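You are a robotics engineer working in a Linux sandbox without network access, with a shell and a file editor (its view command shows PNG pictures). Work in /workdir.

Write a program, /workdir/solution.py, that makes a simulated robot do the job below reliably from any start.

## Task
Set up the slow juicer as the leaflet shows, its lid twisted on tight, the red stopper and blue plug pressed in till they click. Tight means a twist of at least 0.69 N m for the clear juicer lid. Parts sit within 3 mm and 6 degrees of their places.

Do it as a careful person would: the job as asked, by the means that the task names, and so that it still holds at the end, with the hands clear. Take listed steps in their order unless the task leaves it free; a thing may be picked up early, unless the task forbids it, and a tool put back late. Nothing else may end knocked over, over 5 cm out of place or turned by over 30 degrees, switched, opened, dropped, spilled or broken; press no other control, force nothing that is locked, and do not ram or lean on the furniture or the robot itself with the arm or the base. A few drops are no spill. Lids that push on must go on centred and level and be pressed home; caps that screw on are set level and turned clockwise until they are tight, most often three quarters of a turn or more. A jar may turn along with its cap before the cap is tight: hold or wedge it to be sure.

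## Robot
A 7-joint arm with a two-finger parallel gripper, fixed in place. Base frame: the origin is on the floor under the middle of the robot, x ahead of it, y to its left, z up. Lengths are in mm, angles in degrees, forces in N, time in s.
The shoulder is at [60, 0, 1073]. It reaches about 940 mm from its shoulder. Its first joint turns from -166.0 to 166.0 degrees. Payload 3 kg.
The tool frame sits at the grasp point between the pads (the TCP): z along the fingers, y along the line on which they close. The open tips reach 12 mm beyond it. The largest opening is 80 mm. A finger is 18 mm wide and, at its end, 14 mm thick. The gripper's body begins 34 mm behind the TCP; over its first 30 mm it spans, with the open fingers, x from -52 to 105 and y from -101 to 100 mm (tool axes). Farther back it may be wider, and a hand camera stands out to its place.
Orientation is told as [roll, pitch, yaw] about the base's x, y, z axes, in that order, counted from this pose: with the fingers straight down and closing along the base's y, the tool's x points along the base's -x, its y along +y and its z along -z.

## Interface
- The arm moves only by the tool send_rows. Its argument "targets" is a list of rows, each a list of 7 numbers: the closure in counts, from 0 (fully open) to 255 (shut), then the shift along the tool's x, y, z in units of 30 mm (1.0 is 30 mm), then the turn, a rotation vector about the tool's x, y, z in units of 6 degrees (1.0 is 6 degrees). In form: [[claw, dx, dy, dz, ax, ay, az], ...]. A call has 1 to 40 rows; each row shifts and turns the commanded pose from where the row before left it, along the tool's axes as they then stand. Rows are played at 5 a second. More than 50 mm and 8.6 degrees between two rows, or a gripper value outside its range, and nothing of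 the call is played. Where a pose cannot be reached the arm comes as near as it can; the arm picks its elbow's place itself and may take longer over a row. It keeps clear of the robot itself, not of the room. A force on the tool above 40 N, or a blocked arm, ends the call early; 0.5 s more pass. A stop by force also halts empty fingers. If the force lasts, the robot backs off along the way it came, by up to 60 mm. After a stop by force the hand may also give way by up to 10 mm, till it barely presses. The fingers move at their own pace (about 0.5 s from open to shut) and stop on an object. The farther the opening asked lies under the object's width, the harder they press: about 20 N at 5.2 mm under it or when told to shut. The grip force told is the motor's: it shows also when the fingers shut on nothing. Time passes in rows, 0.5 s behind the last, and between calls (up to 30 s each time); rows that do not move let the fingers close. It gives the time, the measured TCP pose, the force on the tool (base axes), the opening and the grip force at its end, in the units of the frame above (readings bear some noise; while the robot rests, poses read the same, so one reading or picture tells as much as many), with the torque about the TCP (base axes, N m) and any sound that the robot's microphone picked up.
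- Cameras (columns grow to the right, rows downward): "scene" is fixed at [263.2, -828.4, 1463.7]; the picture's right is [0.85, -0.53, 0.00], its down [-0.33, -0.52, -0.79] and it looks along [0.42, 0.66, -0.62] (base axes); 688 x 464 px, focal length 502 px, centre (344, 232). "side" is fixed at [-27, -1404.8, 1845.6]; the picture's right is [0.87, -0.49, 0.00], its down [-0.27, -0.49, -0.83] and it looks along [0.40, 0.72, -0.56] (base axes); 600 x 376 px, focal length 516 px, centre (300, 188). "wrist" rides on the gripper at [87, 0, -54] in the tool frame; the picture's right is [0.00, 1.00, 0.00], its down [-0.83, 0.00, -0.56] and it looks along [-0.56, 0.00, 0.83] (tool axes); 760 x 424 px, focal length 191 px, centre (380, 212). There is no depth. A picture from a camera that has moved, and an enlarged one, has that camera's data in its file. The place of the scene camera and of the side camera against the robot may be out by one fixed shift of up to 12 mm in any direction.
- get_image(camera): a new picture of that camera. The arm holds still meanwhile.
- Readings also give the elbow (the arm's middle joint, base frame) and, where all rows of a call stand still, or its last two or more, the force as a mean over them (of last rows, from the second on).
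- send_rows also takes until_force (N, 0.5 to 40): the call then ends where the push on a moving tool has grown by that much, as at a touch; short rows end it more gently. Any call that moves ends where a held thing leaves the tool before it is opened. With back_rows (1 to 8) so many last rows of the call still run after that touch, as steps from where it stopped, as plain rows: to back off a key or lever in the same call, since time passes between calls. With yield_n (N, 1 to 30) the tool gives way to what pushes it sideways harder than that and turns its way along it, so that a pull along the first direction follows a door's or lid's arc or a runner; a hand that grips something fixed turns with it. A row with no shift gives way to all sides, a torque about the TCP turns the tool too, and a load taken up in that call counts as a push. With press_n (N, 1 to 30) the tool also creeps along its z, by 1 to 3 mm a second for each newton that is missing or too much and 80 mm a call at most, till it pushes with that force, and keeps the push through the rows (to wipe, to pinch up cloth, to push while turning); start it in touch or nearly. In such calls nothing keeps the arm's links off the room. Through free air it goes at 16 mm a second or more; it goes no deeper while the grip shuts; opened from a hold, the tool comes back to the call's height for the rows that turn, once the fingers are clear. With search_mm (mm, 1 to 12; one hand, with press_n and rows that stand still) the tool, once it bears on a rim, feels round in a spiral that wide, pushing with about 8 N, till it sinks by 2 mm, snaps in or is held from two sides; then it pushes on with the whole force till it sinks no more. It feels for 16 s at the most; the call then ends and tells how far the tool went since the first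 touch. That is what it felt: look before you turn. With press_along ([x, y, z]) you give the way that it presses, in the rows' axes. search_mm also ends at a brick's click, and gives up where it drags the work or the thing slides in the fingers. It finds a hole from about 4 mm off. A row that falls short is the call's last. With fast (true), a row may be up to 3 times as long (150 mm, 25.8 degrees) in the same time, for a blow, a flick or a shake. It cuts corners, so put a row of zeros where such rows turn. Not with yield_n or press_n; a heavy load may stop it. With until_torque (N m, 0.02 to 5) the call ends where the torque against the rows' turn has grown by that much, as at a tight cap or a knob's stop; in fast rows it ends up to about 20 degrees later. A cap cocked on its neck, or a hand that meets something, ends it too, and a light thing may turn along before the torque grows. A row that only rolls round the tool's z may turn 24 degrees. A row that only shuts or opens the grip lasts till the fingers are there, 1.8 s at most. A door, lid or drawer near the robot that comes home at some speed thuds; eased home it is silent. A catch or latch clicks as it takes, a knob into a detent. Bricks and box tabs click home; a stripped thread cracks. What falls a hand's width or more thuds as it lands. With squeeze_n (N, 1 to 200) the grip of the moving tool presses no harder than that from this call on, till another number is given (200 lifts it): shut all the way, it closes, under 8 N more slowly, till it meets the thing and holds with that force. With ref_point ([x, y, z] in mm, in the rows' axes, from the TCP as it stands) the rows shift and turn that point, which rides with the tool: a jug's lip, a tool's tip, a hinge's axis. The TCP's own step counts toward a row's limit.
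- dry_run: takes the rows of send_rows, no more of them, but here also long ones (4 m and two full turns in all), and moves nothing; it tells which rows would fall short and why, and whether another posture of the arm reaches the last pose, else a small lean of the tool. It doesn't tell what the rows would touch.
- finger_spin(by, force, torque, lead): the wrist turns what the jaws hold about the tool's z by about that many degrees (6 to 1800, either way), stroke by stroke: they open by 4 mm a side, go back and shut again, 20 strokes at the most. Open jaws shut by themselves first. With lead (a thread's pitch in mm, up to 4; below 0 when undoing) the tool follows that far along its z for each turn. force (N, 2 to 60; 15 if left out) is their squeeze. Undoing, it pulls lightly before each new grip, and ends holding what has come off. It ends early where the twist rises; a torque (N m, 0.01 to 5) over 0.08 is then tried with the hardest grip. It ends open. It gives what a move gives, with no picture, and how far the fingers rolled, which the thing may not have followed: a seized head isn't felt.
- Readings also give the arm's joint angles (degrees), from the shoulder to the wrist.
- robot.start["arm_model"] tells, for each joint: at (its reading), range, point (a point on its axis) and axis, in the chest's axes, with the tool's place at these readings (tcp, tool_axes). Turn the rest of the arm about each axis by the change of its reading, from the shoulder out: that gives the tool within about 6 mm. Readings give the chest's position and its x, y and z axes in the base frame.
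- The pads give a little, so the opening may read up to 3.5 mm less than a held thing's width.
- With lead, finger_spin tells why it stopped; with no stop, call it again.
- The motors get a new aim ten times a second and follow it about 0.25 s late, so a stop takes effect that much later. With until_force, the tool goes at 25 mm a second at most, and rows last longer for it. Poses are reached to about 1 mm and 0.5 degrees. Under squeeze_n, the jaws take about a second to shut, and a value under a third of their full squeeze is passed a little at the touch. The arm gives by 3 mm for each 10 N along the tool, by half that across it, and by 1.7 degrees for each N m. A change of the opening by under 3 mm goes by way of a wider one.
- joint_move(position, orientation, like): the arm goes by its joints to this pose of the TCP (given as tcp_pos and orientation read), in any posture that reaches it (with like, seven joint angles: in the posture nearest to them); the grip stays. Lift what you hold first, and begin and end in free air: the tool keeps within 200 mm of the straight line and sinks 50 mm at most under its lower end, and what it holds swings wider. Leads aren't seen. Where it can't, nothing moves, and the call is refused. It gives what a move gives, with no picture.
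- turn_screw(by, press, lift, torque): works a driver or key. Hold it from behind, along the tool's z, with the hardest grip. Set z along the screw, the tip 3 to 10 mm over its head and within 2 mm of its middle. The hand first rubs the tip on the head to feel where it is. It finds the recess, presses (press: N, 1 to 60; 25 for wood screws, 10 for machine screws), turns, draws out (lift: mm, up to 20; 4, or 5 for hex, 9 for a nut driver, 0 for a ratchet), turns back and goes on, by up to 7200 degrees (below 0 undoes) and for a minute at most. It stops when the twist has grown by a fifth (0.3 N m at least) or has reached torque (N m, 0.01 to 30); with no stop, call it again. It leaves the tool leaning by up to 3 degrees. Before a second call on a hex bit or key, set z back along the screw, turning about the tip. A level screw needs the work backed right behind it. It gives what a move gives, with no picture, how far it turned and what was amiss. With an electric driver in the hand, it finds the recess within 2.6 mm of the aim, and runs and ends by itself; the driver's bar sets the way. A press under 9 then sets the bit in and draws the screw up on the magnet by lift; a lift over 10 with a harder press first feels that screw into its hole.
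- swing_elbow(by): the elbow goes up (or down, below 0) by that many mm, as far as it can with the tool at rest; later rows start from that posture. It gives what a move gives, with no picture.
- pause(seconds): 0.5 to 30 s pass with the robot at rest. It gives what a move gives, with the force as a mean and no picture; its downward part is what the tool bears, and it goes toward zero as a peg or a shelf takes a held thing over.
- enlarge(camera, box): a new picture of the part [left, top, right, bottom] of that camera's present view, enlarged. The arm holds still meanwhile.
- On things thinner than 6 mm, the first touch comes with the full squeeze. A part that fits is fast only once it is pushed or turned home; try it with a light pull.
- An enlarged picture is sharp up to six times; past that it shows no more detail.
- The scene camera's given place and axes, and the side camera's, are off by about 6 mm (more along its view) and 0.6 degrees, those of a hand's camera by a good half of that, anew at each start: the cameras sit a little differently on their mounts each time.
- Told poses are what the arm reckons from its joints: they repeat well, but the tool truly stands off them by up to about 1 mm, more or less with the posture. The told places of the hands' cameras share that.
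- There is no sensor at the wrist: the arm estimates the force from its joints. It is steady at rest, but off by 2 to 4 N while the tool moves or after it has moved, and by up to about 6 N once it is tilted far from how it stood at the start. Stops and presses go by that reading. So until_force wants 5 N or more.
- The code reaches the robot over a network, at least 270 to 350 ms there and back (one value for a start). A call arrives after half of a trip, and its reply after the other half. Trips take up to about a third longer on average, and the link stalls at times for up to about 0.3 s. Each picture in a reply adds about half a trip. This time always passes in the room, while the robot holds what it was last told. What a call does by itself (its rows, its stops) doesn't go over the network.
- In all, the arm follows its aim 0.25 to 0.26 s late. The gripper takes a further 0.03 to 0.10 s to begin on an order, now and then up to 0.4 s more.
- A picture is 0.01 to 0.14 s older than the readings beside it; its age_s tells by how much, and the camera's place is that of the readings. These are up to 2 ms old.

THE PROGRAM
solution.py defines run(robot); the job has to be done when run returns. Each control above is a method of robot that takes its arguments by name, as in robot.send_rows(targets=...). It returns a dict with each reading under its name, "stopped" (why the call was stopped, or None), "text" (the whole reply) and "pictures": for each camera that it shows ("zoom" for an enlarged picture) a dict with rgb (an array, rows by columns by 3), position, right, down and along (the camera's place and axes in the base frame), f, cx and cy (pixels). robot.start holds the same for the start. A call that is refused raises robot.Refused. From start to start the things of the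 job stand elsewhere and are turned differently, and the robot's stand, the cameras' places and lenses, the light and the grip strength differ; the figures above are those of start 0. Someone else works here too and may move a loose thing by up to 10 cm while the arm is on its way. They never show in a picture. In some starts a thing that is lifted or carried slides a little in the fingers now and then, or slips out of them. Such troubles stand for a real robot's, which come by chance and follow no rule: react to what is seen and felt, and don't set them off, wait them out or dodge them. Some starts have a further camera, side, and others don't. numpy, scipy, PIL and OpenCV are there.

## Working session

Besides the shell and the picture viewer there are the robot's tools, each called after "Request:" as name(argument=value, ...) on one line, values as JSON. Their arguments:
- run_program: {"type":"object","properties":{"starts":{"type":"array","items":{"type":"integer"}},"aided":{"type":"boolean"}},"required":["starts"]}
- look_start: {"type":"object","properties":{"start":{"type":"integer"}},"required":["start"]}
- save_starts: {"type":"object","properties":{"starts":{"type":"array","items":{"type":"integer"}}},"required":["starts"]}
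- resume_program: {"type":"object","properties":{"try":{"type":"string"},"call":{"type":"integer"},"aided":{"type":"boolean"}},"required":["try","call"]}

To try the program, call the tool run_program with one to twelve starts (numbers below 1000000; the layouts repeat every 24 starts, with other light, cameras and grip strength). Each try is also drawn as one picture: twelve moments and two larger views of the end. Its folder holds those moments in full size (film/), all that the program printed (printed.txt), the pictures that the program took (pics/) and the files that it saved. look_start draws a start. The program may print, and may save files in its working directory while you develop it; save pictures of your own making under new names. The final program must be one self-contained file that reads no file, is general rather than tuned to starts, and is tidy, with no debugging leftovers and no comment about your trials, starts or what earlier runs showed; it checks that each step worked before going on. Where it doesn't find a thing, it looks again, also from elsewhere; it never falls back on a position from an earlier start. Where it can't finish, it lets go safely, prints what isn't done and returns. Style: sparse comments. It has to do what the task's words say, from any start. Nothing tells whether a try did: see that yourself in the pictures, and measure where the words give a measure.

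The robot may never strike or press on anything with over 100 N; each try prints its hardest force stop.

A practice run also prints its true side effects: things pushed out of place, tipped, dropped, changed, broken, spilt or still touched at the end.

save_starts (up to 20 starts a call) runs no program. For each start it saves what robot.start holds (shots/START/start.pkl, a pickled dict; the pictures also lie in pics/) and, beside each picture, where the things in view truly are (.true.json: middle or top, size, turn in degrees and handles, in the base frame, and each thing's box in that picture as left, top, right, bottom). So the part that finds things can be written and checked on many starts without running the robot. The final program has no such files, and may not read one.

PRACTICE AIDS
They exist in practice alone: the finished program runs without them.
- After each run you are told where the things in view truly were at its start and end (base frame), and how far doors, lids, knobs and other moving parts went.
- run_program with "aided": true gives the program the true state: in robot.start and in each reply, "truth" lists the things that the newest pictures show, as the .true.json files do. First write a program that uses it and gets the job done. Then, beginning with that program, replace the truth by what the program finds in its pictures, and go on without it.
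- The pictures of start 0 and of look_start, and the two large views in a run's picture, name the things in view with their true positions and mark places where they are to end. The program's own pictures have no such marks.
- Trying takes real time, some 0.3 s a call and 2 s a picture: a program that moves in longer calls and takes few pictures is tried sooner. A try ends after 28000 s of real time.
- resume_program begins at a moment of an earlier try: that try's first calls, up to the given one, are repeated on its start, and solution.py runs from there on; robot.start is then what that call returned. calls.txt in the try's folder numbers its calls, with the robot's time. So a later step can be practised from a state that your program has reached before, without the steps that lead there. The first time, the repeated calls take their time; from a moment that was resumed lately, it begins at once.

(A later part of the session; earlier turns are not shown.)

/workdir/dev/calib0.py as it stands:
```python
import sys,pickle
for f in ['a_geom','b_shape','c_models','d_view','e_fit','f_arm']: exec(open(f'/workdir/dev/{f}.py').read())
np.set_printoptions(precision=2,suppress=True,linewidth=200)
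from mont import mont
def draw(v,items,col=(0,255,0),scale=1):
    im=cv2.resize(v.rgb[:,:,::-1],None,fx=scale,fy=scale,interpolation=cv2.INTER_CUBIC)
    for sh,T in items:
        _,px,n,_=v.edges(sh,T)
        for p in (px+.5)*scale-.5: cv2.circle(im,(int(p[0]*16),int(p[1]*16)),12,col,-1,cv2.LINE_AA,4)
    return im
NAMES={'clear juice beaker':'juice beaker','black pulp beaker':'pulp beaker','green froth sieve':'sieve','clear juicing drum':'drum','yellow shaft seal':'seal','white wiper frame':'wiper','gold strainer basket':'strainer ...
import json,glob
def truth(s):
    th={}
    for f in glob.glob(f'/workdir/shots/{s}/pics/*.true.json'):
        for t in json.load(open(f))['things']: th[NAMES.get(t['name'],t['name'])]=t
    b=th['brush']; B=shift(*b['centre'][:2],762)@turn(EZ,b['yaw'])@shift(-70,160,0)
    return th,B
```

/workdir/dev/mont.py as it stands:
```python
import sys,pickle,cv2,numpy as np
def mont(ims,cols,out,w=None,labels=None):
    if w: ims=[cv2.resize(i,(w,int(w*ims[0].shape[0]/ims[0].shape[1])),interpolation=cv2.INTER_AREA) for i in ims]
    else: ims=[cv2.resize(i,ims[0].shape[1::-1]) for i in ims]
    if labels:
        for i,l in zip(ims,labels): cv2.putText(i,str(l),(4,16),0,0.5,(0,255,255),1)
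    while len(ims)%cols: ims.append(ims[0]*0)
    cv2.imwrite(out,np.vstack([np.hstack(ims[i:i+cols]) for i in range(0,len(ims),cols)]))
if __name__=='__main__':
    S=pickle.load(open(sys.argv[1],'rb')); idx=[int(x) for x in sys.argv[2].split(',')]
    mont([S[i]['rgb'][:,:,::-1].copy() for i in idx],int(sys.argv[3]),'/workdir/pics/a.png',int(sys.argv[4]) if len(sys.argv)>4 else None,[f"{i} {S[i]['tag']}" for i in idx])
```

```bash
cd /workdir/dev && cat e_fit.py
```

```text
# ---------------------------------------------------------------- fitting

class Matches:
    """Candidate picture edges for every model edge point, in mm across the edge."""

    def __init__(self, shape, poses, views, reach):
        rows = []
        for number, (pose, view) in enumerate(zip(poses, views)):
            points, pixels, normals, slope = view.edges(shape, pose)
            if len(points) < 8:
                continue
            scale = norm(slope)[:, None]
            strength, offset = view.crossings(pixels, normals, max(3, int(np.ceil(reach * np.median(scale)))))
            best = np.argsort(-strength * np.exp(-(offset / scale / max(reach, 2)) ** 2), axis=1)[:, :4]
            share = 25 / (len(points) + 40) / np.maximum(1 / scale[:, 0], 0.25) ** 2
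            rows.append((points, slope / scale, np.take_along_axis(offset, best, 1) / scale,
                         np.take_along_axis(strength, best, 1), 1 / scale[:, 0], share, np.full(len(points), number)))
        self.found = bool(rows)
        if rows:
            self.points, self.way, self.offset, self.strength, self.pixel, self.share, self.view = map(
                np.concatenate, zip(*rows))

    def jacobian(self, pivot):
        return np.c_[self.way, np.cross(self.points - pivot, self.way)]

    def nearest(self, travel, width):
        """Weight and remaining gap of each point's likeliest edge after it has travelled so far."""
        gap = self.offset - travel[..., None]
        weight = self.strength * np.exp(-0.5 * (gap / np.maximum(width, 0.8 * self.pixel)[:, None]) ** 2)
        best = weight.argmax(-1)[..., None]
        return np.take_along_axis(weight, best, -1)[..., 0], np.take_along_axis(gap, best, -1)[..., 0]

    def solve(self, jacobian, stiffness, rest, reach, tries):
        """Reweighted least squares from several starts, with a spring toward rest."""
        mean_square = jacobian.T @ jacobian / len(jacobian)
        spread = np.linalg.cholesky(np.linalg.inv(mean_square * 25 / reach ** 2 + stiffness))
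        x = np.random.default_rng(0).normal(size=(tries, len(rest))) @ spread.T
        x[0] = 0
        for width in reach * np.array([0.45, 0.35, 0.28, 0.22, 0.2]):
            weight, gap = self.nearest(x @ jacobian.T, width)
            weighted = jacobian.T * (weight * self.share)[:, None]
            force = (weighted @ gap[..., None])[..., 0] + (rest - x) @ stiffness
            x = x + np.linalg.solve(weighted @ jacobian + stiffness, force[..., None])[..., 0]
        gain = self.nearest(x @ jacobian.T, width)[0] @ (self.share * np.maximum(width, self.pixel) ** 2)
        return x[np.argmax(gain - 0.5 * (((x - rest) @ stiffness) * (x - rest)).sum(1))]


def springs(mm, degrees, axes=np.eye(3), lever=(0, 0, 0)):
    """Stiffness of a belief that a pose is right to so many mm and degrees along and about the axes.

    The belief holds at the end of a lever from the shape's middle.
    """
    both = np.kron(np.eye(2), axes)
    both[3:, :3] = np.cross(lever, axes.T).T
    return both @ np.diag(np.r_[np.ones(3) * mm, np.ones(3) * np.radians(degrees)] ** -2.0) @ both.T


RESTING = springs([2, 2, 0.3], [0.6, 0.6, 4])


class Fit:
    """The pose of a shape that best explains some pictures, with a score from 0 to 1 for each picture.

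    Its spread is near 0 if the matched edges all run one way, as along the board's rim, and 0.5 for a circle.
    """
    spread = 0.0

    def __init__(self, shape, pose, views, reach=4.0, belief=None):
        belief = springs(15, 30) if belief is None else belief
        guess, slips, self.views = pose, np.zeros((len(views), 3)), views
        self.pose, self.score, self.scores, self.seen = pose, 0.0, np.zeros(len(views)), np.zeros(len(views))
        for round_, width in enumerate((reach, max(reach / 2, 1.5), 1.5)):
            matches = Matches(shape, [moved(pose, s) for s in slips], views, width)
            if not matches.found:
                return
            pivot = apply(pose, shape.middle)
            jacobian = np.hstack([matches.jacobian(pivot)] +
                                 [matches.way * (matches.view == k)[:, None] for k in range(len(views))])
            stiffness = np.diag(np.r_[np.zeros(6), np.repeat([v.error ** -2 for v in views], 3)])
            stiffness[:6, :6] = belief
            if not shape.period:
                stiffness[3:6, 3:6] += 1e6 * np.outer(pose[:3, 2], pose[:3, 2])
            rest = np.r_[apply(guess, shape.middle) - pivot,
                         Rotation.from_matrix(guess[:3, :3] @ pose[:3, :3].T).as_rotvec(), -slips.ravel()]
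            x = matches.solve(jacobian, stiffness, rest, width, (12, 6, 1)[round_])
            pose, slips = twisted(pose, x[:6], pivot), slips + x[6:].reshape(-1, 3)
        weight = matches.nearest(jacobian @ x, 0.4)[0]
        self.pose, across = pose, matches.way[:, :2]
        self.spread = np.linalg.eigvalsh(across.T * weight @ across)[0] / (weight.sum() + 1)
        for k, view in enumerate(views):
            mine = weight[matches.view == k]
            if len(mine):
                hue, seen = view.hues(shape, pose, slips[k:k + 1])
                self.scores[k], self.seen[k] = mine.sum() / (len(mine) + 5) * min(1, hue[0] / 0.75), seen[0]
        self.score = float(self.scores @ self.seen / (self.seen.sum() + 0.1))


def sight_base(guess, view):
    """The base's pose as one picture has it."""
    offsets, options = np.vstack([grid(20, 2) + z * EZ for z in (-6, -2, 2, 6)]), []
    for yaw in (-2, 0, 2):
        scores = rough_scores(BASE, guess @ turn(EZ, yaw), offsets, [view], 1.5)
        options += [(scores[k], moved(guess @ turn(EZ, yaw), offsets[k])) for k in np.argsort(-scores)[:3]]
    fits = [Fit(BASE, pose, [view], 4, springs(8, [0.5, 0.5, 3])) for _, pose in sorted(options, key=lambda o: -o[0])[:5]]
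    return max(fits, key=lambda f: f.score)


def calibrate(guess, views):
    """The base's pose and the hand camera's true mount, from pictures of the base taken all round."""
    fits = [sight_base(guess, view) for view in views]
    rows = [fit.score ** 2 * np.c_[np.eye(3, 2), -view.tool[:3, :3], apply(fit.pose, 50 * EZ) - (BOARD + 50) * EZ]
            for fit, view in zip(fits, views)]
    rows = np.vstack(rows + [0.02 * np.eye(3, 6, 2)])
    x = np.linalg.lstsq(rows[:, :5], rows[:, 5], rcond=None)[0]
    base = shift(*x[:2], BOARD) @ turn(EZ, heading(sum(fit.score * fit.pose[:3, 0] for fit in fits)))
    mount, stiffness = moved(MOUNT, x[2:]), np.zeros((12, 12))
    stiffness[:6, :6], stiffness[6:, 6:] = springs([30, 30, 0.01], [0.01, 0.01, 10]), springs(4, 0.4)
    for reach in (3, 3, 2, 1.5, 1.5):
        for view in views:
            view.pose = view.tool @ mount
        matches = Matches(BASE, [base] * len(views), views, reach)
        if not matches.found:
            break
        jacobian = np.c_[matches.jacobian(base[:3, 3]), np.zeros((len(matches.view), 6))]
        for k, view in enumerate(views):
            mine = matches.view == k
            jacobian[mine, 6:] = -matches.jacobian(view.eye)[mine] @ np.kron(np.eye(2), view.tool[:3, :3])
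        rest = np.r_[np.zeros(6), MOUNT[:3, 3] - mount[:3, 3],
                     Rotation.from_matrix(MOUNT[:3, :3] @ mount[:3, :3].T).as_rotvec()]
        x = matches.solve(jacobian, stiffness, rest, reach, 12 if reach > 2 else 1)
        base, mount = twisted(base, x[:6], base[:3, 3]), twisted(mount, x[6:], mount[:3, 3])
    for view in views:
        view.pose = view.tool @ mount
    return base, mount


def rough_scores(shape, pose, offsets, views, tolerance):
    """A quick score of the pose at many offsets; colour first, then edges where the colour agrees."""
    hues, seen = np.transpose([view.hues(shape, pose, offsets, 30) for view in views], (1, 0, 2))
    hue = (hues * seen).sum(0) / (seen.sum(0) + 0.1)
    scores = np.zeros(len(offsets))
    alive = np.flatnonzero(hue > 0.3)
    if len(alive):
        middle = offsets[alive[np.argmin(norm(offsets[alive] - offsets[alive].mean(0)))]]
        for view, weight in zip(views, seen[:, alive]):
            if weight.any():
                scores[alive] += weight * view.outlines(shape, moved(pose, middle), offsets[alive] - middle, tolerance)
    return (scores / (seen.sum(0) + 0.3) + 0.1) * np.minimum(hue / 0.75, 1)


def grid(half, step):
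    ticks = np.arange(-half, half + 1e-6, step)
    return np.stack(np.meshgrid(ticks, ticks, [0.0]), -1).reshape(-1, 3)


def best_spin(shape, pose, views):
    """The pose turned about its own axis to where the pictures agree best."""
    options = [pose @ turn(EZ, a) for a in np.arange(0, shape.period, 4)]
    still = np.zeros((1, 3))

    def worth(option):
        return sum((v.outlines(shape.marks, option, still, 2.0)[0] + 0.3) * v.hues(shape.marks, option, still)[0][0]
                   for v in views)
    return max(options, key=worth) if options else pose


def find_base(views):
    """The base's pose from wide pictures: a big red patch at table height, then its outline."""
    best = None
    for view in views:
        count, _, stats, middles = cv2.connectedComponentsWithStats(np.uint8(view.colour("red") > 0.5))
        for k in 1 + np.argsort(-stats[1:, 4])[:4]:
            ray = view.pose[:3, :3] @ np.r_[(middles[k] - view.centre) / view.f, 1]
            spot = view.eye + ray * (BOARD + 45 - view.eye[2]) / ray[2]
            if ray[2] > 0 or norm(spot - SHOULDER) > 1100:
                continue
            offsets, options = grid(72, 6), []
            for yaw in heading(spot - SHOULDER) - 90 + np.arange(-84, 85, 7):
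                pose = shift(*spot[:2], BOARD) @ turn(EZ, yaw)
                scores = rough_scores(BASE, pose, offsets, [view], 4.0)
                options.append((scores.max(), moved(pose, offsets[scores.argmax()])))
            for _, pose in sorted(options, key=lambda o: -o[0])[:3]:
                fit = Fit(BASE, pose, [view], 7, springs([30, 30, 0.1], [0.1, 0.1, 20]))
                if best is None or fit.score > best.score:
                    best = fit
    return best


def find_leaflet(base, views):
    """The leaflet's pose, somewhere behind the board."""
    offsets, options = grid(140, 7), []
    for yaw in range(-21, 22, 3):
        pose = base @ shift(170, 240, TABLE - BOARD) @ turn(EZ, yaw)
        scores = rough_scores(LEAFLET, pose, offsets, views, 6.0)
        options.append((scores.max(), moved(pose, offsets[scores.argmax()])))
    fits = [Fit(LEAFLET, pose, views, 12, springs([30, 30, 0.1], [0.1, 0.1, 10]))
            for _, pose in sorted(options, key=lambda o: -o[0])[:3]]
    return max(fits, key=lambda f: f.score)


class Bench:
    """The table with the board and the base on it, the parts as last seen, and the grasps and finds that failed."""

    def __init__(self, base, leaflet=None, parts=(), failed=()):
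        self.base, self.leaflet, self.parts, self.failed = base, leaflet, dict(parts), dict(failed)
        self.missed = {}

    def changed(self, parts):
        """A copy with some parts elsewhere; None takes a part away."""
        parts = {name: pose for name, pose in {**self.parts, **parts}.items() if pose is not None}
        return Bench(self.base, self.leaflet, parts, self.failed)

    def local(self, points):
        return apply(inv(self.base), points)

    def ground(self, points):
        p = self.local(points)
        return np.where((np.abs(p[..., 0]) < 420) & (np.abs(p[..., 1] + 60) < 170), BOARD, TABLE)

    def tile(self, half, step):
        return grid(half, step) @ self.base[:3, :3].T

    def things(self, without=()):
        return [(BASE, self.base), (HOLDERS, self.base)] + [
            (SHAPES[name], pose) for name, pose in self.parts.items() if name not in without]

    def screen(self, views, *without, also=()):
        """Tells the views what may hide a thing."""
        for view in views:
            view.screens = [*view.hand, *self.things(without), *also]
            if "base" in without:
                view.screens = [s for s in view.screens if s[0] is not BASE]
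        return views

    def stances(self, shape, spot, half, thorough):
        """Ways in which a part may lie near a spot: upright, tipped over an edge of the board, or any way."""
        x, y, _ = self.local(spot)
        near = half + min(shape.radius, 55)
        edges = [a for a, gap in ((0, x - 420), (90, y - 110), (180, x + 420), (270, y + 230)) if abs(gap) < near]
        tips = [(0, 0)] + [(a, t) for a in edges for t in ((11, 24) if shape.size > 30 else (28,))]
        if shape.slender:
            tips = [(a, shape.lying) for a in range(0, 360, 10)] * thorough
        elif thorough:
            tips = [(0, 180)] + [(a, 20) for a in range(0, 360, 45)] + [(a, shape.lying) for a in range(0, 360, 20)]
        return [frame(self.base[:3, :3]) @ turn(EZ, a) @ turn(EY, t) for a, t in tips]

    def search(self, name, views, spots, half, thorough=False):
        """The best fit of a part whose middle is within half (mm) of one of the spots."""
        shape, options = SHAPES[name], []
        core, step = shape.core, min(4.0, shape.size / 5)
        others = self.things([name])
        self.screen(views, name)
        for spot in spots:
            spot = np.r_[spot[:2], BOARD + shape.height / 2]
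            facing = best_views(views, spot + self.tile(half, half))
            if not facing or rough_colour(core, spot + self.tile(half + 12, 4), facing) < 0.25:
                continue
            for stance in self.stances(core, spot, half, thorough):
                pose = moved(stance, spot - apply(stance, shape.middle))
                offsets, cloud = self.tile(half + step / 2, step), apply(pose, core.hull)
                feet = cloud[cloud[:, 2] < cloud[:, 2].min() + 25][::2]
                offsets[:, 2] = (self.ground(feet + offsets[:, None]) - feet[:, 2]).max(1)
                scores = rough_scores(core, pose, offsets, facing, 0.6 * step)
                for k in np.argsort(-scores)[:12]:
                    option = moved(pose, offsets[k])
                    if scores[k] > 0.1 and not overlaps(core, option, others) and not self.ruled_out(name, option):
                        options.append((scores[k], option, facing))
                        break
        fits = [Fit(core, pose, facing, 1.2 * step + 1)
                for _, pose, facing in sorted(options, key=lambda o: -o[0])[:20 if thorough else 6]]
        if shape.slender:
            fits = [self.settle(core, f, f.views) for f in fits if abs(f.pose[2, 2]) < 0.6]
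        else:
            fits = [f for f in fits if f.spread > 0.12]
        fits = [f for f in fits if self.rests(core, f.pose) and not overlaps(core, f.pose, others)]
        if not fits:
            return None
        pose = max(fits, key=lambda f: f.score).pose
        views = [v for v in views if v.inside(v.project(apply(pose, shape.middle))[0], -20)]
        return self.settle(shape, Fit(shape, best_spin(shape, pose, views), views, 3), views)

    def settle(self, shape, fit, views):
        """The fit stood or laid on the board or the table, if it is nearly so and the pictures agree.

        Pictures tell little of a slender thing's distance, so that is laid down without asking them.
        """
        middle, axis = apply(fit.pose, shape.middle), fit.pose[:3, 2]
        standing, flat = angle(axis, EZ) < 9, shape.slender and abs(axis[2]) < 0.3
        level = not np.ptp(self.ground(apply(fit.pose, shape.hull)))
        rest = EZ if standing else unit(axis * [1, 1, 0]) if flat and level else axis
        pose = shift(*middle) @ swing(axis, rest) @ shift(*-middle) @ fit.pose
        cloud, ray = apply(pose, shape.cloud), middle - views[-1].eye
        rise = (self.ground(cloud if flat else middle) - cloud[:, 2]).max()
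        if not (standing and abs(rise) < 8 or axis[2] < 0.5 and level and abs(rise) < 5 or flat and -4 < rise < 25):
            return fit
        sideways = ray[:2] * np.clip(rise / min(ray[2], -1), -0.05, 0.05)
        rested = Fit(shape, moved(pose, (*sideways, rise)), views, 3, RESTING)
        return rested if flat or rested.score > 0.88 * fit.score else fit

    def rests(self, shape, pose):
        cloud, (x, y, _) = apply(pose, shape.hull), self.local(apply(pose, shape.middle))
        return abs(x) < 620 and y > -285 and -7 < (cloud[:, 2] - self.ground(cloud)).min() < 14

    def ruled_out(self, name, pose):
        """True if close looks have twice failed to show the part about there."""
        return sum(norm((missed - pose)[:3, 3]) < 25 for missed in self.missed.get(name, ())) > 1


def best_views(views, points):
    """The sharpest views of a patch of points, two of which show nearly all of it."""
    share = {view: view.inside(view.project(points)[0]).mean() for view in views}
    ranked = sorted((v for v in views if share[v] > 0.3), key=lambda v: norm(v.eye - points.mean(0)) / v.f)
    whole = [v for v in ranked if share[v] > 0.8][:2]
    return whole + [v for v in ranked if v not in whole][:max(3 - len(whole), len(set(ranked[:2]) - set(whole)))]


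def rough_colour(shape, points, views):
    """The most of a shape's main colour that the views show in any small patch of a square grid of points."""
    side = int(round(np.sqrt(len(points))))
    best = 0.0
    for view in views:
        rows, columns, inside = view.cells(points)
        patch = (view.colour(shape.main_colour)[rows, columns] * inside).astype(np.float32).reshape(side, side)
        best = max(best, cv2.blur(patch, (3, 3)).max())
    return best


def overlaps(shape, pose, others):
    middle = apply(pose, shape.middle)
    for other, at in others:
        if other is not HOLDERS and norm(apply(at, other.middle) - middle) < shape.size + other.size:
            points = apply(inv(at) @ pose, shape.hull)
            if (other.distance(points) < -3).mean() > 0.05 or other.distance(apply(inv(at), [middle]))[0] < 0:
                return True
            if other is not BASE and norm((apply(at, other.middle) - middle)[:2]) < 0.7 * other.core.radius:
                return True
    return False
```

```bash
cd /workdir/dev && cat c_models.py && cat d_view.py && cat rl.py && cat z_debug.py
```

```text
# ---------------------------------------------------------------- the parts

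def tube(colour, inner, outer, low, high, at=(0, 0)):
    return Lathe(colour, [(inner, low), (outer, low), (outer, high), (inner, high)], at)


def beaker(colour):
    return Shape(Lathe(colour, [(0, 0), (25.8, 0), (29, 58), (26, 58), (23, 4.2), (0, 4.2)]))


def plug(colour, stem, head):
    return Shape(Lathe(colour, [(0, 0), (stem - 1.4, 0), (stem, 1.4), (stem, 8), (head, 8), (head, 22),
                                (head - 2, 24), (0, 24)], blunt=(2, 3)))


def plate_outline(x, y, r, z):
    corners = [(x - r, y - r), (r - x, y - r), (r - x, r - y), (x - r, r - y)]
    path = [(cx + r * np.cos(a), cy + r * np.sin(a), z) for k, (cx, cy) in enumerate(corners)
            for a in np.radians(np.linspace(90 * k, 90 * k + 90, 7))]
    return Wire(path + path[:1])


def strut(colour, degrees):
    return Block(colour, (45, -4, 6), (49.5, 4, 54), turn(EZ, degrees), sharp=True)


SHAPES = {
    "juice beaker": beaker("clear"),
    "pulp beaker": beaker("black"),
    "sieve": Shape(tube("green", 21.9, 29.5, 18, 28),
                   Lathe("steel", [(0, 0), (17, 0), (24.3, 18), (22, 18), (15, 3), (0, 3)], blunt=(2, 3))),
    "drum": Shape(Lathe("smoke", [(10, 0.5), (55, 0.5), (55, 56), (52, 56), (51, 55), (51, 6), (10, 6)], blunt=(0, 3)),
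                  marks=(Block("black", (-102, -10, 18), (-54, 10, 34)), tube("black", 5.4, 9, 34, 42, (-88, 0)),
                         Block("grey", (54, -17, 16), (102, 17, 34)), tube("grey", 8.7, 12.5, 34, 42, (86, 0))),
                  period=360),
    "stopper": plug("red", 4.9, 9),
    "plug": plug("blue", 7.8, 12),
    "seal": Shape(Lathe("yellow", [(11, 0), (16, 0), (17, 0.9), (17, 11), (16, 12), (11, 12), (9.9, 11), (9.9, 0.9)],
                        blunt=(0, 1))),
    "wiper": Shape(tube("white", 44.5, 49.8, 0, 6),
                   Lathe("white", [(44.5, 54), (49.8, 54), (49.8, 64), (45.4, 64), (44.5, 63)], blunt=(3,)),
                   marks=(strut("white", 0), strut("red", 90), strut("white", 180), strut("red", 270)), period=180),
    "strainer": Shape(tube("black", 39.9, 43.7, 60, 76), tube("black", 17.8, 32.9, 0, 4.3),
                      Lathe("gold", [(30.2, 4.3), (32.8, 4.3), (42.9, 60), (40, 60)], blunt=(1, 2, 3))),
    "auger": Shape(Lathe("brown", [(0, 0), (23.4, 0), (27, 44), (12, 64), (12, 84), (10, 86), (0, 86)])),
    "lid": Shape(tube("black", 55.6, 59.4, 0, 14),
                 Lathe("smoke", [(51, 14), (55, 14), (55, 46.2), (24, 46.2), (24, 95.2), (23, 96), (21, 96), (21, 42.5),
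                                 (51, 42.5)], blunt=(0, 1, 5, 8))),
    "hopper": Shape(Lathe("red", [(24.5, 0), (28.2, 0), (28.2, 16.8), (45.9, 30), (45.9, 42), (41.9, 42), (41.9, 30),
                                  (26.5, 18), (22, 18), (21, 17), (21, 14), (24.5, 14)], blunt=(8,))),
    "pusher": Shape(Lathe("black", [(0, 0), (19.8, 0), (20, 38.5), (25, 38.5), (25, 43.2), (13, 43.2), (13, 75),
                                    (10, 78), (0, 78)]), lying=82),
    "brush": Shape(Lathe("orange", [(0, 0), (3.6, 0), (4.5, 1), (4.5, 44), (6, 50), (6, 76), (3, 82), (0, 82)],
                         blunt=(2, 3, 4, 5)),
                   Lathe(None, [(0, 85), (7.8, 85), (7.8, 113), (0, 113)], blunt=(1, 2)), step=2),
}
BASE = Shape(Lathe("black", [(0, 79), (61.2, 79), (61.2, 88.5), (57.8, 88.5), (55.8, 86.4), (55.8, 80), (0, 80)]),
             Lathe("red", [(0, 6), (66.2, 6), (66.2, 46), (62, 79), (0, 79)], blunt=(2, 3)),
             Lathe("black", [(0, 80), (9.5, 80), (9.5, 95), (8, 96.5), (0, 96.5)]),
             Lathe("steel", [(0, 96.5), (6.6, 96.5), (6.6, 113), (4.4, 116), (0, 116)], blunt=(1,)),
             Lathe("steel", [(0, 80), (3.8, 80), (3.8, 85.5), (0, 85.5)], (0, 32)),
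             tube("black", 27, 30, 6, 12, (-101, 0)), tube("black", 27, 30, 6, 12, (101, 0)),
             tube("black", 6.4, 8.5, 6, 34, (68, -54)),
             plate_outline(137.5, 67.5, 25, 6), period=360)
BRUSH_STAND = shift(70, -160, 0)
HOLDERS = Shape(tube("wood", 6.4, 8.8, 0, 22, (70, -160)), tube("wood", 8.5, 12, 0, 9, (12, -124)),
                tube("wood", 5.5, 9, 0, 9, (14, -187)))
LEAFLET = Shape(Block("white", (-210, 0, 0), (210, 2, 297), turn(EX, -30), sharp=True), period=360, step=10)


# ---------------------------------------------------------------- pictures

def within(values, limits, softness):
    return np.clip(0.5 + np.minimum(values - limits[0], limits[1] - values) / softness, 0, 1)


class View:
    """One picture with its camera, prepared for edge and colour look-ups."""

    def __init__(self, picture, tool=None, mount=None):
        self.rgb, self.f, self.tool = np.ascontiguousarray(picture["rgb"]), picture["f"], tool
        self.centre = np.array([picture["cx"], picture["cy"]]) - 0.5
        axes = np.array([picture["right"], picture["down"], picture["along"]], float).T
        self.pose = frame(axes, picture["position"]) if tool is None else tool @ mount
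        self.error = 8.0 if tool is None else 0.5
        self.limit = np.array(self.rgb.shape[1::-1]) - 1
        self.hand, self.screens, self.maps = [], [], {}
        tone = cv2.GaussianBlur(np.sqrt(self.rgb.astype(np.float32) + 12), (0, 0), 1.0)
        gx, gy = cv2.Scharr(tone, -1, 1, 0) / 32, cv2.Scharr(tone, -1, 0, 1) / 32
        tensor = np.dstack([(gx * gx).sum(2), (gx * gy).sum(2), (gy * gy).sum(2)])
        noise = np.quantile(tensor[::3, ::3, 0] + tensor[::3, ::3, 2], 0.3)
        self.tensor = tensor / np.float32(max(noise, 2e-4))

    @property
    def eye(self):
        return self.pose[:3, 3]

    def project(self, points):
        q = (points - self.eye) @ self.pose[:3, :3]
        depth = np.maximum(q[..., 2], 1e-3)
        return self.centre + self.f * q[..., :2] / depth[..., None], depth

    def inside(self, pixels, margin=2):
        return ((pixels > margin) & (pixels < self.limit - margin)).all(-1)

    def cells(self, points):
        """Row and column of each point, and whether it is in the picture."""
        pixels = self.project(points)[0]
        at = np.clip(pixels + 0.5, 0, self.limit).astype(int)
        return at[..., 1], at[..., 0], self.inside(pixels)

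    def unscreened(self, points):
        free = np.ones(len(points), bool)
        if len(points):
            rays = unit(points - self.eye)
            for shape, pose in self.screens:
                offset = apply(pose, shape.middle) - self.eye
                if norm(np.cross(rays, offset)).min() < shape.size:
                    back = inv(pose)
                    free &= ~shape.hides(apply(back, points), apply(back, self.eye))
        return free

    def colour(self, name):
        """How well each pixel agrees with a colour, from 0 to 1."""
        if "hsv" not in self.maps:
            smooth = cv2.GaussianBlur(self.rgb, (0, 0), 1.0).astype(np.float32)
            hsv = cv2.cvtColor(smooth + 3, cv2.COLOR_RGB2HSV)
            hsv[..., 0], hsv[..., 2] = wrap(hsv[..., 0] - 140) + 140, hsv[..., 2] / np.quantile(hsv[::4, ::4, 2], 0.8)
            self.maps["hsv"] = hsv.astype(np.float16)
        if name not in self.maps:
            agree = 1.0
            for channel, (limits, softness) in enumerate(zip(COLOURS[name], (6, 0.08, 0.12))):
                if limits:
                    agree = agree * within(self.maps["hsv"][..., channel].astype(np.float32), limits, softness)
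            self.maps[name] = agree.astype(np.float16)
        return self.maps[name]

    def edge_distance(self):
        """Pixels to the nearest edge, for each of eight edge directions."""
        if "edges" not in self.maps:
            xx, xy, yy = np.moveaxis(self.tensor, 2, 0)
            size, way = np.minimum(np.hypot(xx - yy, 2 * xy) ** 0.5 * 50, 2e4), np.arctan2(2 * xy, xx - yy) / 2
            edges = cv2.Canny((size * np.cos(way)).astype(np.int16), (size * np.sin(way)).astype(np.int16),
                              130, 220, L2gradient=True) > 0
            gaps = [cv2.distanceTransform(np.uint8(~edges | (np.abs(wrap(way - k * np.pi / 8, np.pi)) > 0.33)),
                                          cv2.DIST_L2, 3) for k in range(8)]
            self.maps["edges"] = np.minimum(gaps, 250).astype(np.float16)
        return self.maps["edges"]

    def edges(self, shape, pose):
        """The shape's visible edge points: place, pixel, normal in the picture, pixels per mm of shift."""
        points, tangents = shape.edges(apply(inv(pose), self.eye))
        points, tangents = apply(pose, points), tangents @ pose[:3, :3].T
        pixels, depth = self.project(points)
        run = self.project(points + 0.1 * tangents)[0] - pixels
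        keep = self.inside(pixels) & (norm(run) * depth / self.f > 0.02) & self.unscreened(points)
        points, pixels, depth, normals = points[keep], pixels[keep], depth[keep], unit(run[keep, ::-1] * [-1, 1])
        slope = np.c_[normals * self.f, -((pixels - self.centre) * normals).sum(1)] / depth[:, None]
        return points, pixels, normals, slope @ self.pose[:3, :3].T

    def crossings(self, pixels, normals, reach):
        """Strength (0 to 1) and exact offset of the picture's edges along each normal."""
        steps = np.arange(-reach - 1, reach + 2)
        at = (pixels[:, None] + steps[:, None] * normals[:, None]).astype(np.float32)
        xx, xy, yy = np.moveaxis(cv2.remap(self.tensor, at, None, cv2.INTER_LINEAR), 2, 0)
        nx, ny = normals[:, :1], normals[:, 1:]
        across = np.maximum(xx * nx * nx + 2 * xy * nx * ny + yy * ny * ny, 0)
        size = np.sqrt(across)
        low, mid, high = size[:, :-2], size[:, 1:-1], size[:, 2:]
        power = np.maximum(across - 6 * (xx + yy - across), 0)[:, 1:-1]
        strength = np.where((mid > low) & (mid >= high), power / (power + 16), 0)
        return strength, steps[1:-1] + np.clip(0.5 * (low - high) / np.minimum(low + high - 2 * mid, -1e-6), -0.5, 0.5)

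    def hues(self, shape, pose, offsets, most=70):
        """Colour agreement, and the share of the shape in view, for each offset of the pose."""
        points, colours = shape.patches(apply(inv(pose), self.eye), most)
        points = apply(pose, points)
        free = self.unscreened(points)
        rows, columns, inside = self.cells(points + offsets[:, None])
        inside = inside & free
        agree = np.zeros(inside.shape)
        for name in set(colours):
            mine = colours == name
            agree[:, mine] = self.colour(name)[rows[:, mine], columns[:, mine]]
        seen = inside.sum(1)
        return (agree * inside).sum(1) / np.maximum(seen, 1), seen / max(len(points), 1)

    def outlines(self, shape, pose, offsets, tolerance, most=80):
        """How nearly the shape's edges lie on picture edges of their direction, for each offset of the pose."""
        points, _, normals, slope = self.edges(shape, pose)
        if len(points) < 6:
            return np.zeros(len(offsets))
        pick = np.linspace(0, len(points) - 1, min(most, len(points))).astype(int)
        way = np.round(np.arctan2(normals[pick, 1], normals[pick, 0]) * 8 / np.pi).astype(int)
        rows, columns, inside = self.cells(points[pick] + offsets[:, None])
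        width = max(tolerance * np.median(norm(slope)), 1.5)
        near, cross = (np.exp(-0.5 * (self.edge_distance()[k % 8, rows, columns].astype(np.float32) / width) ** 2)
                       for k in (way, way + 4))
        return ((near - 0.4 * cross) * inside).sum(1) / (inside.sum(1) + 4)


from calib0 import *
exec(open('g_plan.py').read())
def load(run,k):
    run=glob.glob(f'/workdir/runs/{run}*')[0]
    m=pickle.load(open(run+'/meta.pkl','rb'))[k]
    f=sorted(glob.glob(run+'/pics/*zoom*.png'))[k]
    rgb=cv2.imread(f)[:,:,::-1]
    v=View(dict(rgb=rgb,f=m['f'],cx=m['cx'],cy=m['cy'],right=EX,down=EY,along=EZ,position=EZ),m['tool'],m['mount'])
    v.hand=[(hand_shape(m['width']),m['tool'])]
    return v,m


_LOG=open('log.txt','w'); _SHOTS=[]; _N=[0]
np.set_printoptions(precision=1,suppress=True,linewidth=200)
def dbg(*a):
    print(*[round(float(x),2) if isinstance(x,(float,np.floating)) else x for x in a],file=_LOG,flush=True)
def dbg_reply(arm,r):
    _N[0]=r.get('t',0)
    extra=[l for l in r.get('text','').split('\n') if l.strip() and not any(l.startswith(k) for k in ('t:','tcp_pos','orientation','ft_force','torque:','grip_width','gripper_force','joint angles','elbow','chest','joints allow'))]
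    dbg('    .',r.get('t'),'p',r['tcp_pos'],'F',r['ft_force'],'T',r.get('torque'),'w',r['grip_width'],r['gripper_force'],'|',' / '.join(extra)[:300])
def dbg_pose(P,ref):
    q=inv(ref)@P
    return f"d={q[:3,3]} tilt={angle(q[:3,2],EZ):.1f} yaw={heading(q[:3,0]):.1f}"
def dbg_view(tag,v,items=()):
    import pickle
    im=v.rgb[:,:,::-1].copy()
    for sh,T in items:
        for p in v.edges(sh,T)[1]: cv2.circle(im,(int(p[0]*16),int(p[1]*16)),12,(0,255,0),-1,cv2.LINE_AA,4)
    n=f"v{len(_SHOTS):03d}_{tag.replace(' ','_')}"; _SHOTS.append(n)
    cv2.imwrite(n+'.jpg',im,[1,85])
    dbg('  view',n,'#',getattr(v,'number',None))
_META=[]
def dbg_meta(job,v):
    import pickle
    _META.append(dict(tool=v.tool,mount=job.arm.mount,f=v.f,cx=v.centre[0]+.5,cy=v.centre[1]+.5,width=job.arm.width,held=job.held,in_hand=job.in_hand,t=_N[0],
        base=job.bench and job.bench.base,leaflet=job.bench and job.bench.leaflet,parts=job.bench and dict(job.bench.parts),loose=list(job.loose)))
    pickle.dump(_META,open('meta.pkl','wb')); v.number=len(_META)-1
def dbg_resume(robot,run,k):
    import pickle
    m=pickle.load(open(f'/workdir/runs/{run}/meta.pkl','rb'))[k]
    job=Job(robot); job.bench=Bench(m['base'],m['leaflet'],m['parts']); job.arm.mount=m['mount']; job.loose=m['loose']
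    job.held,job.in_hand=m['held'],m['in_hand']; job.arm.claw=255. if m['held'] else max(0.,255*(1-job.arm.width/80))
    return job
def dbg_scene(robot,tag,point,half=60,cam='scene'):
    v=View(robot.get_image(camera=cam)['pictures'][cam]); x,y=v.project(np.array(point))[0]
    z=robot.enlarge(camera=cam,box=[int(x-half),int(y-half*.67),int(x+half),int(y+half*.67)])['pictures']['zoom']
    dbg_view(tag,View(z))
```

```bash
cd /workdir/dev && cat b_shape.py && ls ../runs | tail -30 && cat m.py s.py q.sh
```

```text
# ---------------------------------------------------------------- solids

# hue, saturation, and brightness relative to the bright part of the picture
COLOURS = {
    "red": ((-20, 13), (0.42, 2), (-1, 9)),
    "orange": ((14, 35), (0.64, 2), (0.3, 9)),
    "brown": ((8, 34), (0.27, 0.8), (-1, 0.8)),
    "gold": ((28, 54), (0.55, 2), (-1, 1.1)),
    "yellow": ((36, 62), (0.5, 2), (0.3, 9)),
    "green": ((68, 130), (0.35, 2), (-1, 9)),
    "blue": ((195, 235), (0.38, 2), (-1, 9)),
    "black": (None, (-1, 0.42), (-1, 0.58)),
    "grey": (None, (-1, 0.2), (0.25, 9)),
    "white": (None, (-1, 0.22), (0.5, 9)),
    "clear": (None, (-1, 0.23), (0.46, 9)),
    "smoke": (None, (-1, 0.4), (0.22, 9)),
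}


class Lathe:
    """A body of revolution; the outline (r, z) is closed and runs outward along the bottom first.

    Blunt corners show no edge, and a body without a colour only takes up room.
    """

    def __init__(self, colour, outline, at=(0, 0), blunt=()):
        self.colour, self.at = colour, np.array([*at, 0.0])
        self.solid = colour not in ("clear", "smoke")
        self.a = np.array(outline, float)
        self.b = np.roll(self.a, -1, 0)
        self.along = unit(self.b - self.a)
        self.length = norm(self.b - self.a)
        self.out = np.c_[self.along[:, 1], -self.along[:, 0]]
        self.faces = np.flatnonzero(self.a[:, 0] + self.b[:, 0] > 0)
        self.corners = [i for i in range(len(self.a)) if self.a[i, 0] > 0 and i not in blunt]

    def creases(self, step):
        """Points, tangents and outward normals of the circular edges."""
        for i in self.corners:
            r, z = self.a[i]
            radial = ring(1, int(np.clip(2 * np.pi * r / step, 10, 90)))
            nr, nz = unit(self.out[i] + self.out[i - 1])
            yield self.at + r * radial + z * EZ, np.cross(EZ, radial), nr * radial + nz * EZ

    def outlines(self, eye, step):
        eye = eye - self.at
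        for i in self.faces:
            (nr, nz), (r, z) = self.out[i], self.a[i]
            count = int(self.length[i] / step + 0.4)
            cos = (nr * r - nz * (eye[2] - z)) / (nr * norm(eye[:2]) + 1e-9)
            if nr < 0.1 or abs(cos) > 0.98 or not count or not self.colour:
                continue
            rz = self.a[i] + np.outer((np.arange(count) + 0.5) / count, self.b[i] - self.a[i])
            for side in (-1, 1):
                phi = np.arctan2(eye[1], eye[0]) + side * np.arccos(cos)
                basis = np.array([[np.cos(phi), np.sin(phi), 0], EZ])
                both = np.tile([self.along[i] @ basis, self.out[i] @ basis], (count, 1, 1))
                yield self.at + rz @ basis, both[:, 0], both[:, 1]

    def skin(self, step):
        for i in self.faces:
            count = max(1, int(self.length[i] / step + 0.5))
            for s in (np.arange(count) + 0.5) / count:
                r, z = self.a[i] + s * (self.b[i] - self.a[i])
                radial = ring(1, max(3, int(2 * np.pi * r / step)))
                yield self.at + r * radial + z * EZ, self.out[i, 0] * radial + self.out[i, 1] * EZ

    def hides(self, points, eye):
        p, d, f = points - self.at, eye - points, self.faces
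        nr, nz = self.out[f].T
        k = (self.out[f] * self.a[f]).sum(1) - p[:, 2:] * nz
        m = d[:, 2:] * nz
        qa = nr ** 2 * (d[:, :2] ** 2).sum(1)[:, None] - m ** 2
        qb = nr ** 2 * (p[:, :2] * d[:, :2]).sum(1)[:, None] + k * m
        qc = nr ** 2 * (p[:, :2] ** 2).sum(1)[:, None] - k ** 2
        root = np.sqrt(np.maximum(qb ** 2 - qa * qc, 0))
        hit = np.zeros(len(p), bool)
        for sign in (-1, 1):
            t = (sign * root - qb) / np.where(np.abs(qa) < 1e-9, 1e-9, qa)
            dr = np.hypot(p[:, :1] + t * d[:, :1], p[:, 1:2] + t * d[:, 1:2]) - self.a[f, 0]
            dz = p[:, 2:] + t * d[:, 2:] - self.a[f, 1]
            s = dr * self.along[f, 0] + dz * self.along[f, 1]
            on = (np.abs(dr * nr + dz * nz) < 0.02) & (s >= 0) & (s <= self.length[f])
            hit |= (on & (t > 0) & (t < 1)).any(1)
        return hit

    def distance(self, points):
        p = points - self.at
        r, z = np.hypot(p[:, :1], p[:, 1:2]), p[:, 2:]
        f = self.faces
        dr, dz = r - self.a[f, 0], z - self.a[f, 1]
        s = np.clip(dr * self.along[f, 0] + dz * self.along[f, 1], 0, self.length[f])
        gap = np.hypot(dr - s * self.along[f, 0], dz - s * self.along[f, 1]).min(1)
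        spans = (z > self.a[f, 1]) != (z > self.b[f, 1])
        outside_of = (dr * self.along[f, 1] - dz * self.along[f, 0]) * self.along[f, 1] < 0
        return np.where((spans & outside_of).sum(1) % 2, -gap, gap)


class Block:
    """A box; only a box with sharp edges lends them to a fit."""

    def __init__(self, colour, low, high, pose=None, sharp=False):
        self.colour, self.sharp, self.solid = colour, sharp, True
        self.half = np.abs(np.subtract(high, low)) / 2
        self.pose = (np.eye(4) if pose is None else pose) @ shift(*np.add(low, high) / 2)
        self.back = inv(self.pose)

    def creases(self, step):
        for axis in range(3 if self.sharp else 0):
            count = int(2 * self.half[axis] / step)
            for signs in ((1, 1), (1, -1), (-1, 1), (-1, -1)):
                out = np.tile(np.insert(signs, axis, 0), (count, 1))
                p = out * self.half
                p[:, axis] = ((np.arange(count) + 0.5) / max(count, 1) * 2 - 1) * self.half[axis]
                rot = self.pose[:3, :3]
                yield apply(self.pose, p), np.tile(rot[:, axis], (count, 1)), unit(out) @ rot.T

    def outlines(self, eye, step):
        return ()

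    def skin(self, step):
        counts = np.maximum(1, 2 * self.half / step + 0.5).astype(int)
        for axis in range(3):
            for side in (-1, 1):
                ticks = [(np.arange(n) + 0.5) / n * 2 - 1 for n in counts]
                ticks[axis] = [side]
                p = np.stack(np.meshgrid(*ticks), -1).reshape(-1, 3) * self.half
                yield apply(self.pose, p), np.tile(side * self.pose[:3, axis], (len(p), 1))

    def hides(self, points, eye):
        p = apply(self.back, points)
        d = apply(self.back, eye) - p + 1e-9
        t0, t1 = (-self.half - p) / d, (self.half - p) / d
        return np.maximum(np.minimum(t0, t1).max(1), 0) < np.minimum(np.maximum(t0, t1).min(1), 1)

    def distance(self, points):
        q = np.abs(apply(self.back, points)) - self.half
        return norm(np.maximum(q, 0)) + np.minimum(q.max(1), 0)


class Wire:
    """A thin edge along a path, such as a rib or the outline of a plate."""
    solid, colour = False, None

    def __init__(self, path):
        self.path = np.array(path, float)

    def creases(self, step):
        run = np.r_[0, np.cumsum(norm(np.diff(self.path, axis=0)))]
        s = np.arange(step / 2, run[-1], step)
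        p, q = (np.stack([np.interp(s + ds, run, c) for c in self.path.T], 1) for ds in (0, 0.1))
        yield p, unit(q - p), np.tile(EZ, (len(p), 1))

    def outlines(self, eye, step):
        return ()

    def skin(self, step):
        return ()

    def distance(self, points):
        return np.full(len(points), np.inf)


class Shape:
    """A rigid thing made of solids, with its origin at the middle of its foot.

    The solids are round about the axis; marks are not, and repeat after period degrees.
    """

    def __init__(self, *solids, marks=(), period=0, lying=90, step=None):
        self.solids, self.period, self.lying = solids + tuple(marks), period, lying
        cloud = np.vstack([p for s in self.solids for p, *_ in (*s.skin(6), *s.creases(6))])
        self.height, self.radius = cloud[:, 2].max(), norm(cloud[:, :2]).max()
        self.middle = self.height / 2 * EZ
        self.size = norm(cloud - self.middle).max()
        self.slender = self.height > 8 * self.radius
        self.step = step or min(self.size / 9, 5)
        self.fixed = [c for s in self.solids for c in s.creases(self.step)]
        patches = [(p, n, s.colour) for s in self.solids for p, n in s.skin(1.4 * self.step)]
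        self.cloud = np.vstack([c[0] for c in patches + self.fixed])
        self.hull = self.cloud[ConvexHull(self.cloud).vertices]
        patches = [p for p in patches if p[2] in COLOURS]
        if patches:
            order = np.random.default_rng(0).permutation(sum(len(p[0]) for p in patches))[:500]
            self.skin, self.normals = (np.vstack([p[i] for p in patches])[order] for i in (0, 1))
            self.colours = np.concatenate([[c] * len(p) for p, _, c in patches])[order]
            self.main_colour = max(sorted(set(self.colours)), key=list(self.colours).count)
        self.core = Shape(*solids, lying=lying) if marks else self
        self.marks = Marks(self, *marks) if marks else None

    def hides(self, points, eye):
        hidden = np.zeros(len(points), bool)
        for solid in self.solids:
            if solid.solid:
                hidden |= solid.hides(points, eye)
        return hidden

    def edges(self, eye):
        """Points and tangents of the edges seen from a point."""
        parts = self.fixed + [c for s in self.solids for c in s.outlines(eye, self.step)]
        points, tangents, normals = (np.vstack([c[i] for c in parts]) for i in range(3))
        seen = ~self.hides(points + 0.25 * normals, eye)
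        return points[seen], tangents[seen]

    def patches(self, eye, most):
        """Points of the surface seen from a point, and their colours."""
        index = np.flatnonzero((unit(eye - self.skin) * self.normals).sum(1) > 0.3)[:2 * most]
        index = index[~self.hides(self.skin[index] + 0.25 * self.normals[index], eye)][:most]
        return self.skin[index], self.colours[index]

    def distance(self, points):
        return np.min([s.distance(points) for s in self.solids], axis=0)


class Marks(Shape):
    """Only the marks of a shape, hidden by the whole of it."""

    def __init__(self, whole, *marks):
        super().__init__(*marks, step=3)
        self.hides = whole.hides


040_start63
040_start64
040_start65
040_start66
040_start67
040_start83
041_start107
041_start72
041_start73
041_start74
041_start75
041_start76
041_start77
041_start78
041_start79
041_start80
041_start81
041_start82
042_start84
042_start85
042_start86
042_start87
042_start88
042_start89
042_start90
042_start91
042_start96
042_start97
042_start98
042_start99
import sys,glob,cv2
sys.path.insert(0,'/workdir/dev')
from mont import mont
run=glob.glob(f'/workdir/runs/{sys.argv[1]}*')[0]
fs=[]
for a in sys.argv[3:]:
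    fs+=sorted(glob.glob(f'{run}/v{int(a):03d}*.jpg' if a.isdigit() else f'{run}/v*{a}*.jpg'))
c=int(sys.argv[2])
mont([cv2.imread(f) for f in fs],c,'/workdir/pics/a.png',min(760,1520//c),[f.split('/')[-1][:-4] for f in fs])
import sys,glob,re
def summary(run):
    L=[l.rstrip() for l in open(run+'/log.txt')]
    out=[]; cur=''
    for l in L:
        s=re.sub(r'\s+',' ',l.strip())
        if l.startswith('    . '):
            m=re.search(r'\| (.*)',s); x=m.group(1) if m else ''
            if 'stopped' in x and 'as much as was asked' not in x and 'torque' not in x and 'it sank' not in x or 'heard' in x and 'snap' not in x or 'short' in x: out.append('!'+s.split()[1]+' '+re.sub(r'stops so far.*? N / ','',x)[:90])
            continue
        if s.startswith('MOVE'):
            m=re.match(r'MOVE (.*) (True|False) (\S+) (\S+)',s); cur=m.group(1)
            out.append(('' if m.group(2)=='True' else '*')+cur[:5])
        elif s.startswith(('TROUBLE','not found','seated again','wiggle')): out.append('['+s[:90]+']')
        elif s.startswith('twist'): out.append('['+s+']')
        elif s.startswith('click'): out.append('['+s[:s.index('[')].strip()+']')
        elif s.startswith('down') and (not s.startswith('down (0, 0)') or abs(float(re.search(r'(\S+) ?\] tilt',s).group(1)))>2.5): out.append('['+s+']')
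        elif s.startswith(('tip','beside')): out.append('['+s+']')
        elif 'SLID' in s: out.append('['+s+']')
        elif s.startswith('locate') and cur: out.append('['+s+']')
    g=[float(m.group(1)) for l in L for m in [re.search(r' w \S+ (\S+) \|',l)] if m]
    print(run.split('/')[-1],'grip',max(g),' '.join(out).replace(' d=',' ').replace('tilt=','t').replace('yaw=','y'),'|',open(run+'/printed.txt').read()[-400:].strip())
if '-v' in sys.argv:
    k=sys.argv.index('-v'); run=glob.glob(f'/workdir/runs/{sys.argv[1]}*')[0]; t0,t1=map(float,sys.argv[k+1:k+3]); t=0
    for l in open(run+'/log.txt'):
        s=re.sub(r'\s+',' ',l.strip())
        if l.startswith('    . '):
            t=float(s.split()[1]); s=re.sub(r' T \[.*?\]','',s).replace('; the commanded pose now lies on the row\'s line, as far along as the tool got','').replace('the force on the tool changed by as much as was asked','force')
            s=re.sub(r'mean force: \[.*?\]','',s)
            if '-r' not in sys.argv: continue
        if t0<=t<=t1 and not s.startswith('check') : print(s[:230])
else:
    for a in sys.argv[1:]:
        for run in sorted(glob.glob(f'/workdir/runs/{a}*')): summary(run)
#!/bin/sh
python3 /workdir/dev/s.py "$@" | sed -E 's/\[(tip False 0\.[3-9][0-9]* \[ ?-?0\. +-?0\. +-?[01]\.|beside 0.0|click 17 snap)[^]]*(\] t[^]]*)?\]//g; s/\[seated again (brush|seal)[^]]*\][^]]*\][^]]*\]//g; s/\/ stopped in row [0-9]+: the held thing left the tool[^[]*//g; s/ +/ /g'
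```

```bash
cd /workdir/dev && ls ../runs/042_start97 | head -30; grep -n -i "wiper" ../runs/042_start97/log.txt | cut -c1-200; python3 m.py 042_start97 2 wiper
```

```text
calls.txt
film
film.png
log.txt
meta.pkl
pics
printed.txt
solution.py
v000_survey.jpg
v001_survey.jpg
v002_survey.jpg
v003_survey.jpg
v004_survey.jpg
v005_juice_beaker.jpg
v006_juice_beaker.jpg
v007_juice_beaker_hover.jpg
v008_juice_beaker_seated.jpg
v009_pulp_beaker.jpg
v010_pulp_beaker.jpg
v011_pulp_beaker.jpg
v012_pulp_beaker.jpg
v013_pulp_beaker_hover.jpg
v014_pulp_beaker_seated.jpg
v015_sieve.jpg
v016_sieve.jpg
v017_sieve_hover.jpg
v018_sieve_seated.jpg
v019_drum.jpg
v020_drum.jpg
v021_drum_hover.jpg
31:locate wiper [None, 0.64] d=[-402.7 -167.4    0.1] tilt=0.1 yaw=164.3
175:    check wiper 0.99 1.0
319:    check wiper 1.01 1.0
321:MOVE wiper True 1.82 0.0 23.3 t 417.3
324:  confirm wiper [1.2] [1.] d=[ 0.1 -0.3  0. ] tilt=0.1 yaw=8.6
325:  view v037_wiper # 52
326:TROUBLE the wiper has shifted t 424.3
330:    check wiper 1.06 1.0
332:MOVE wiper True 1.82 0.0 23.3 t 432.6
335:  confirm wiper [1.1] [1.] d=[1.1 0.2 0.1] tilt=0.1 yaw=1.3
336:  view v038_wiper # 54
338:  confirm wiper [1.2 1.3] [1. 1.] d=[-0.7  0.3  0.1] tilt=0.1 yaw=-0.0
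339:  view v039_wiper # 55
349:  view v040_wiper_hover # 56
356:  seated wiper 1.12 [1.] d=[ 0.8 -0.7  0.2] tilt=0.1 yaw=0.2
357:  view v041_wiper_seated # 57
```

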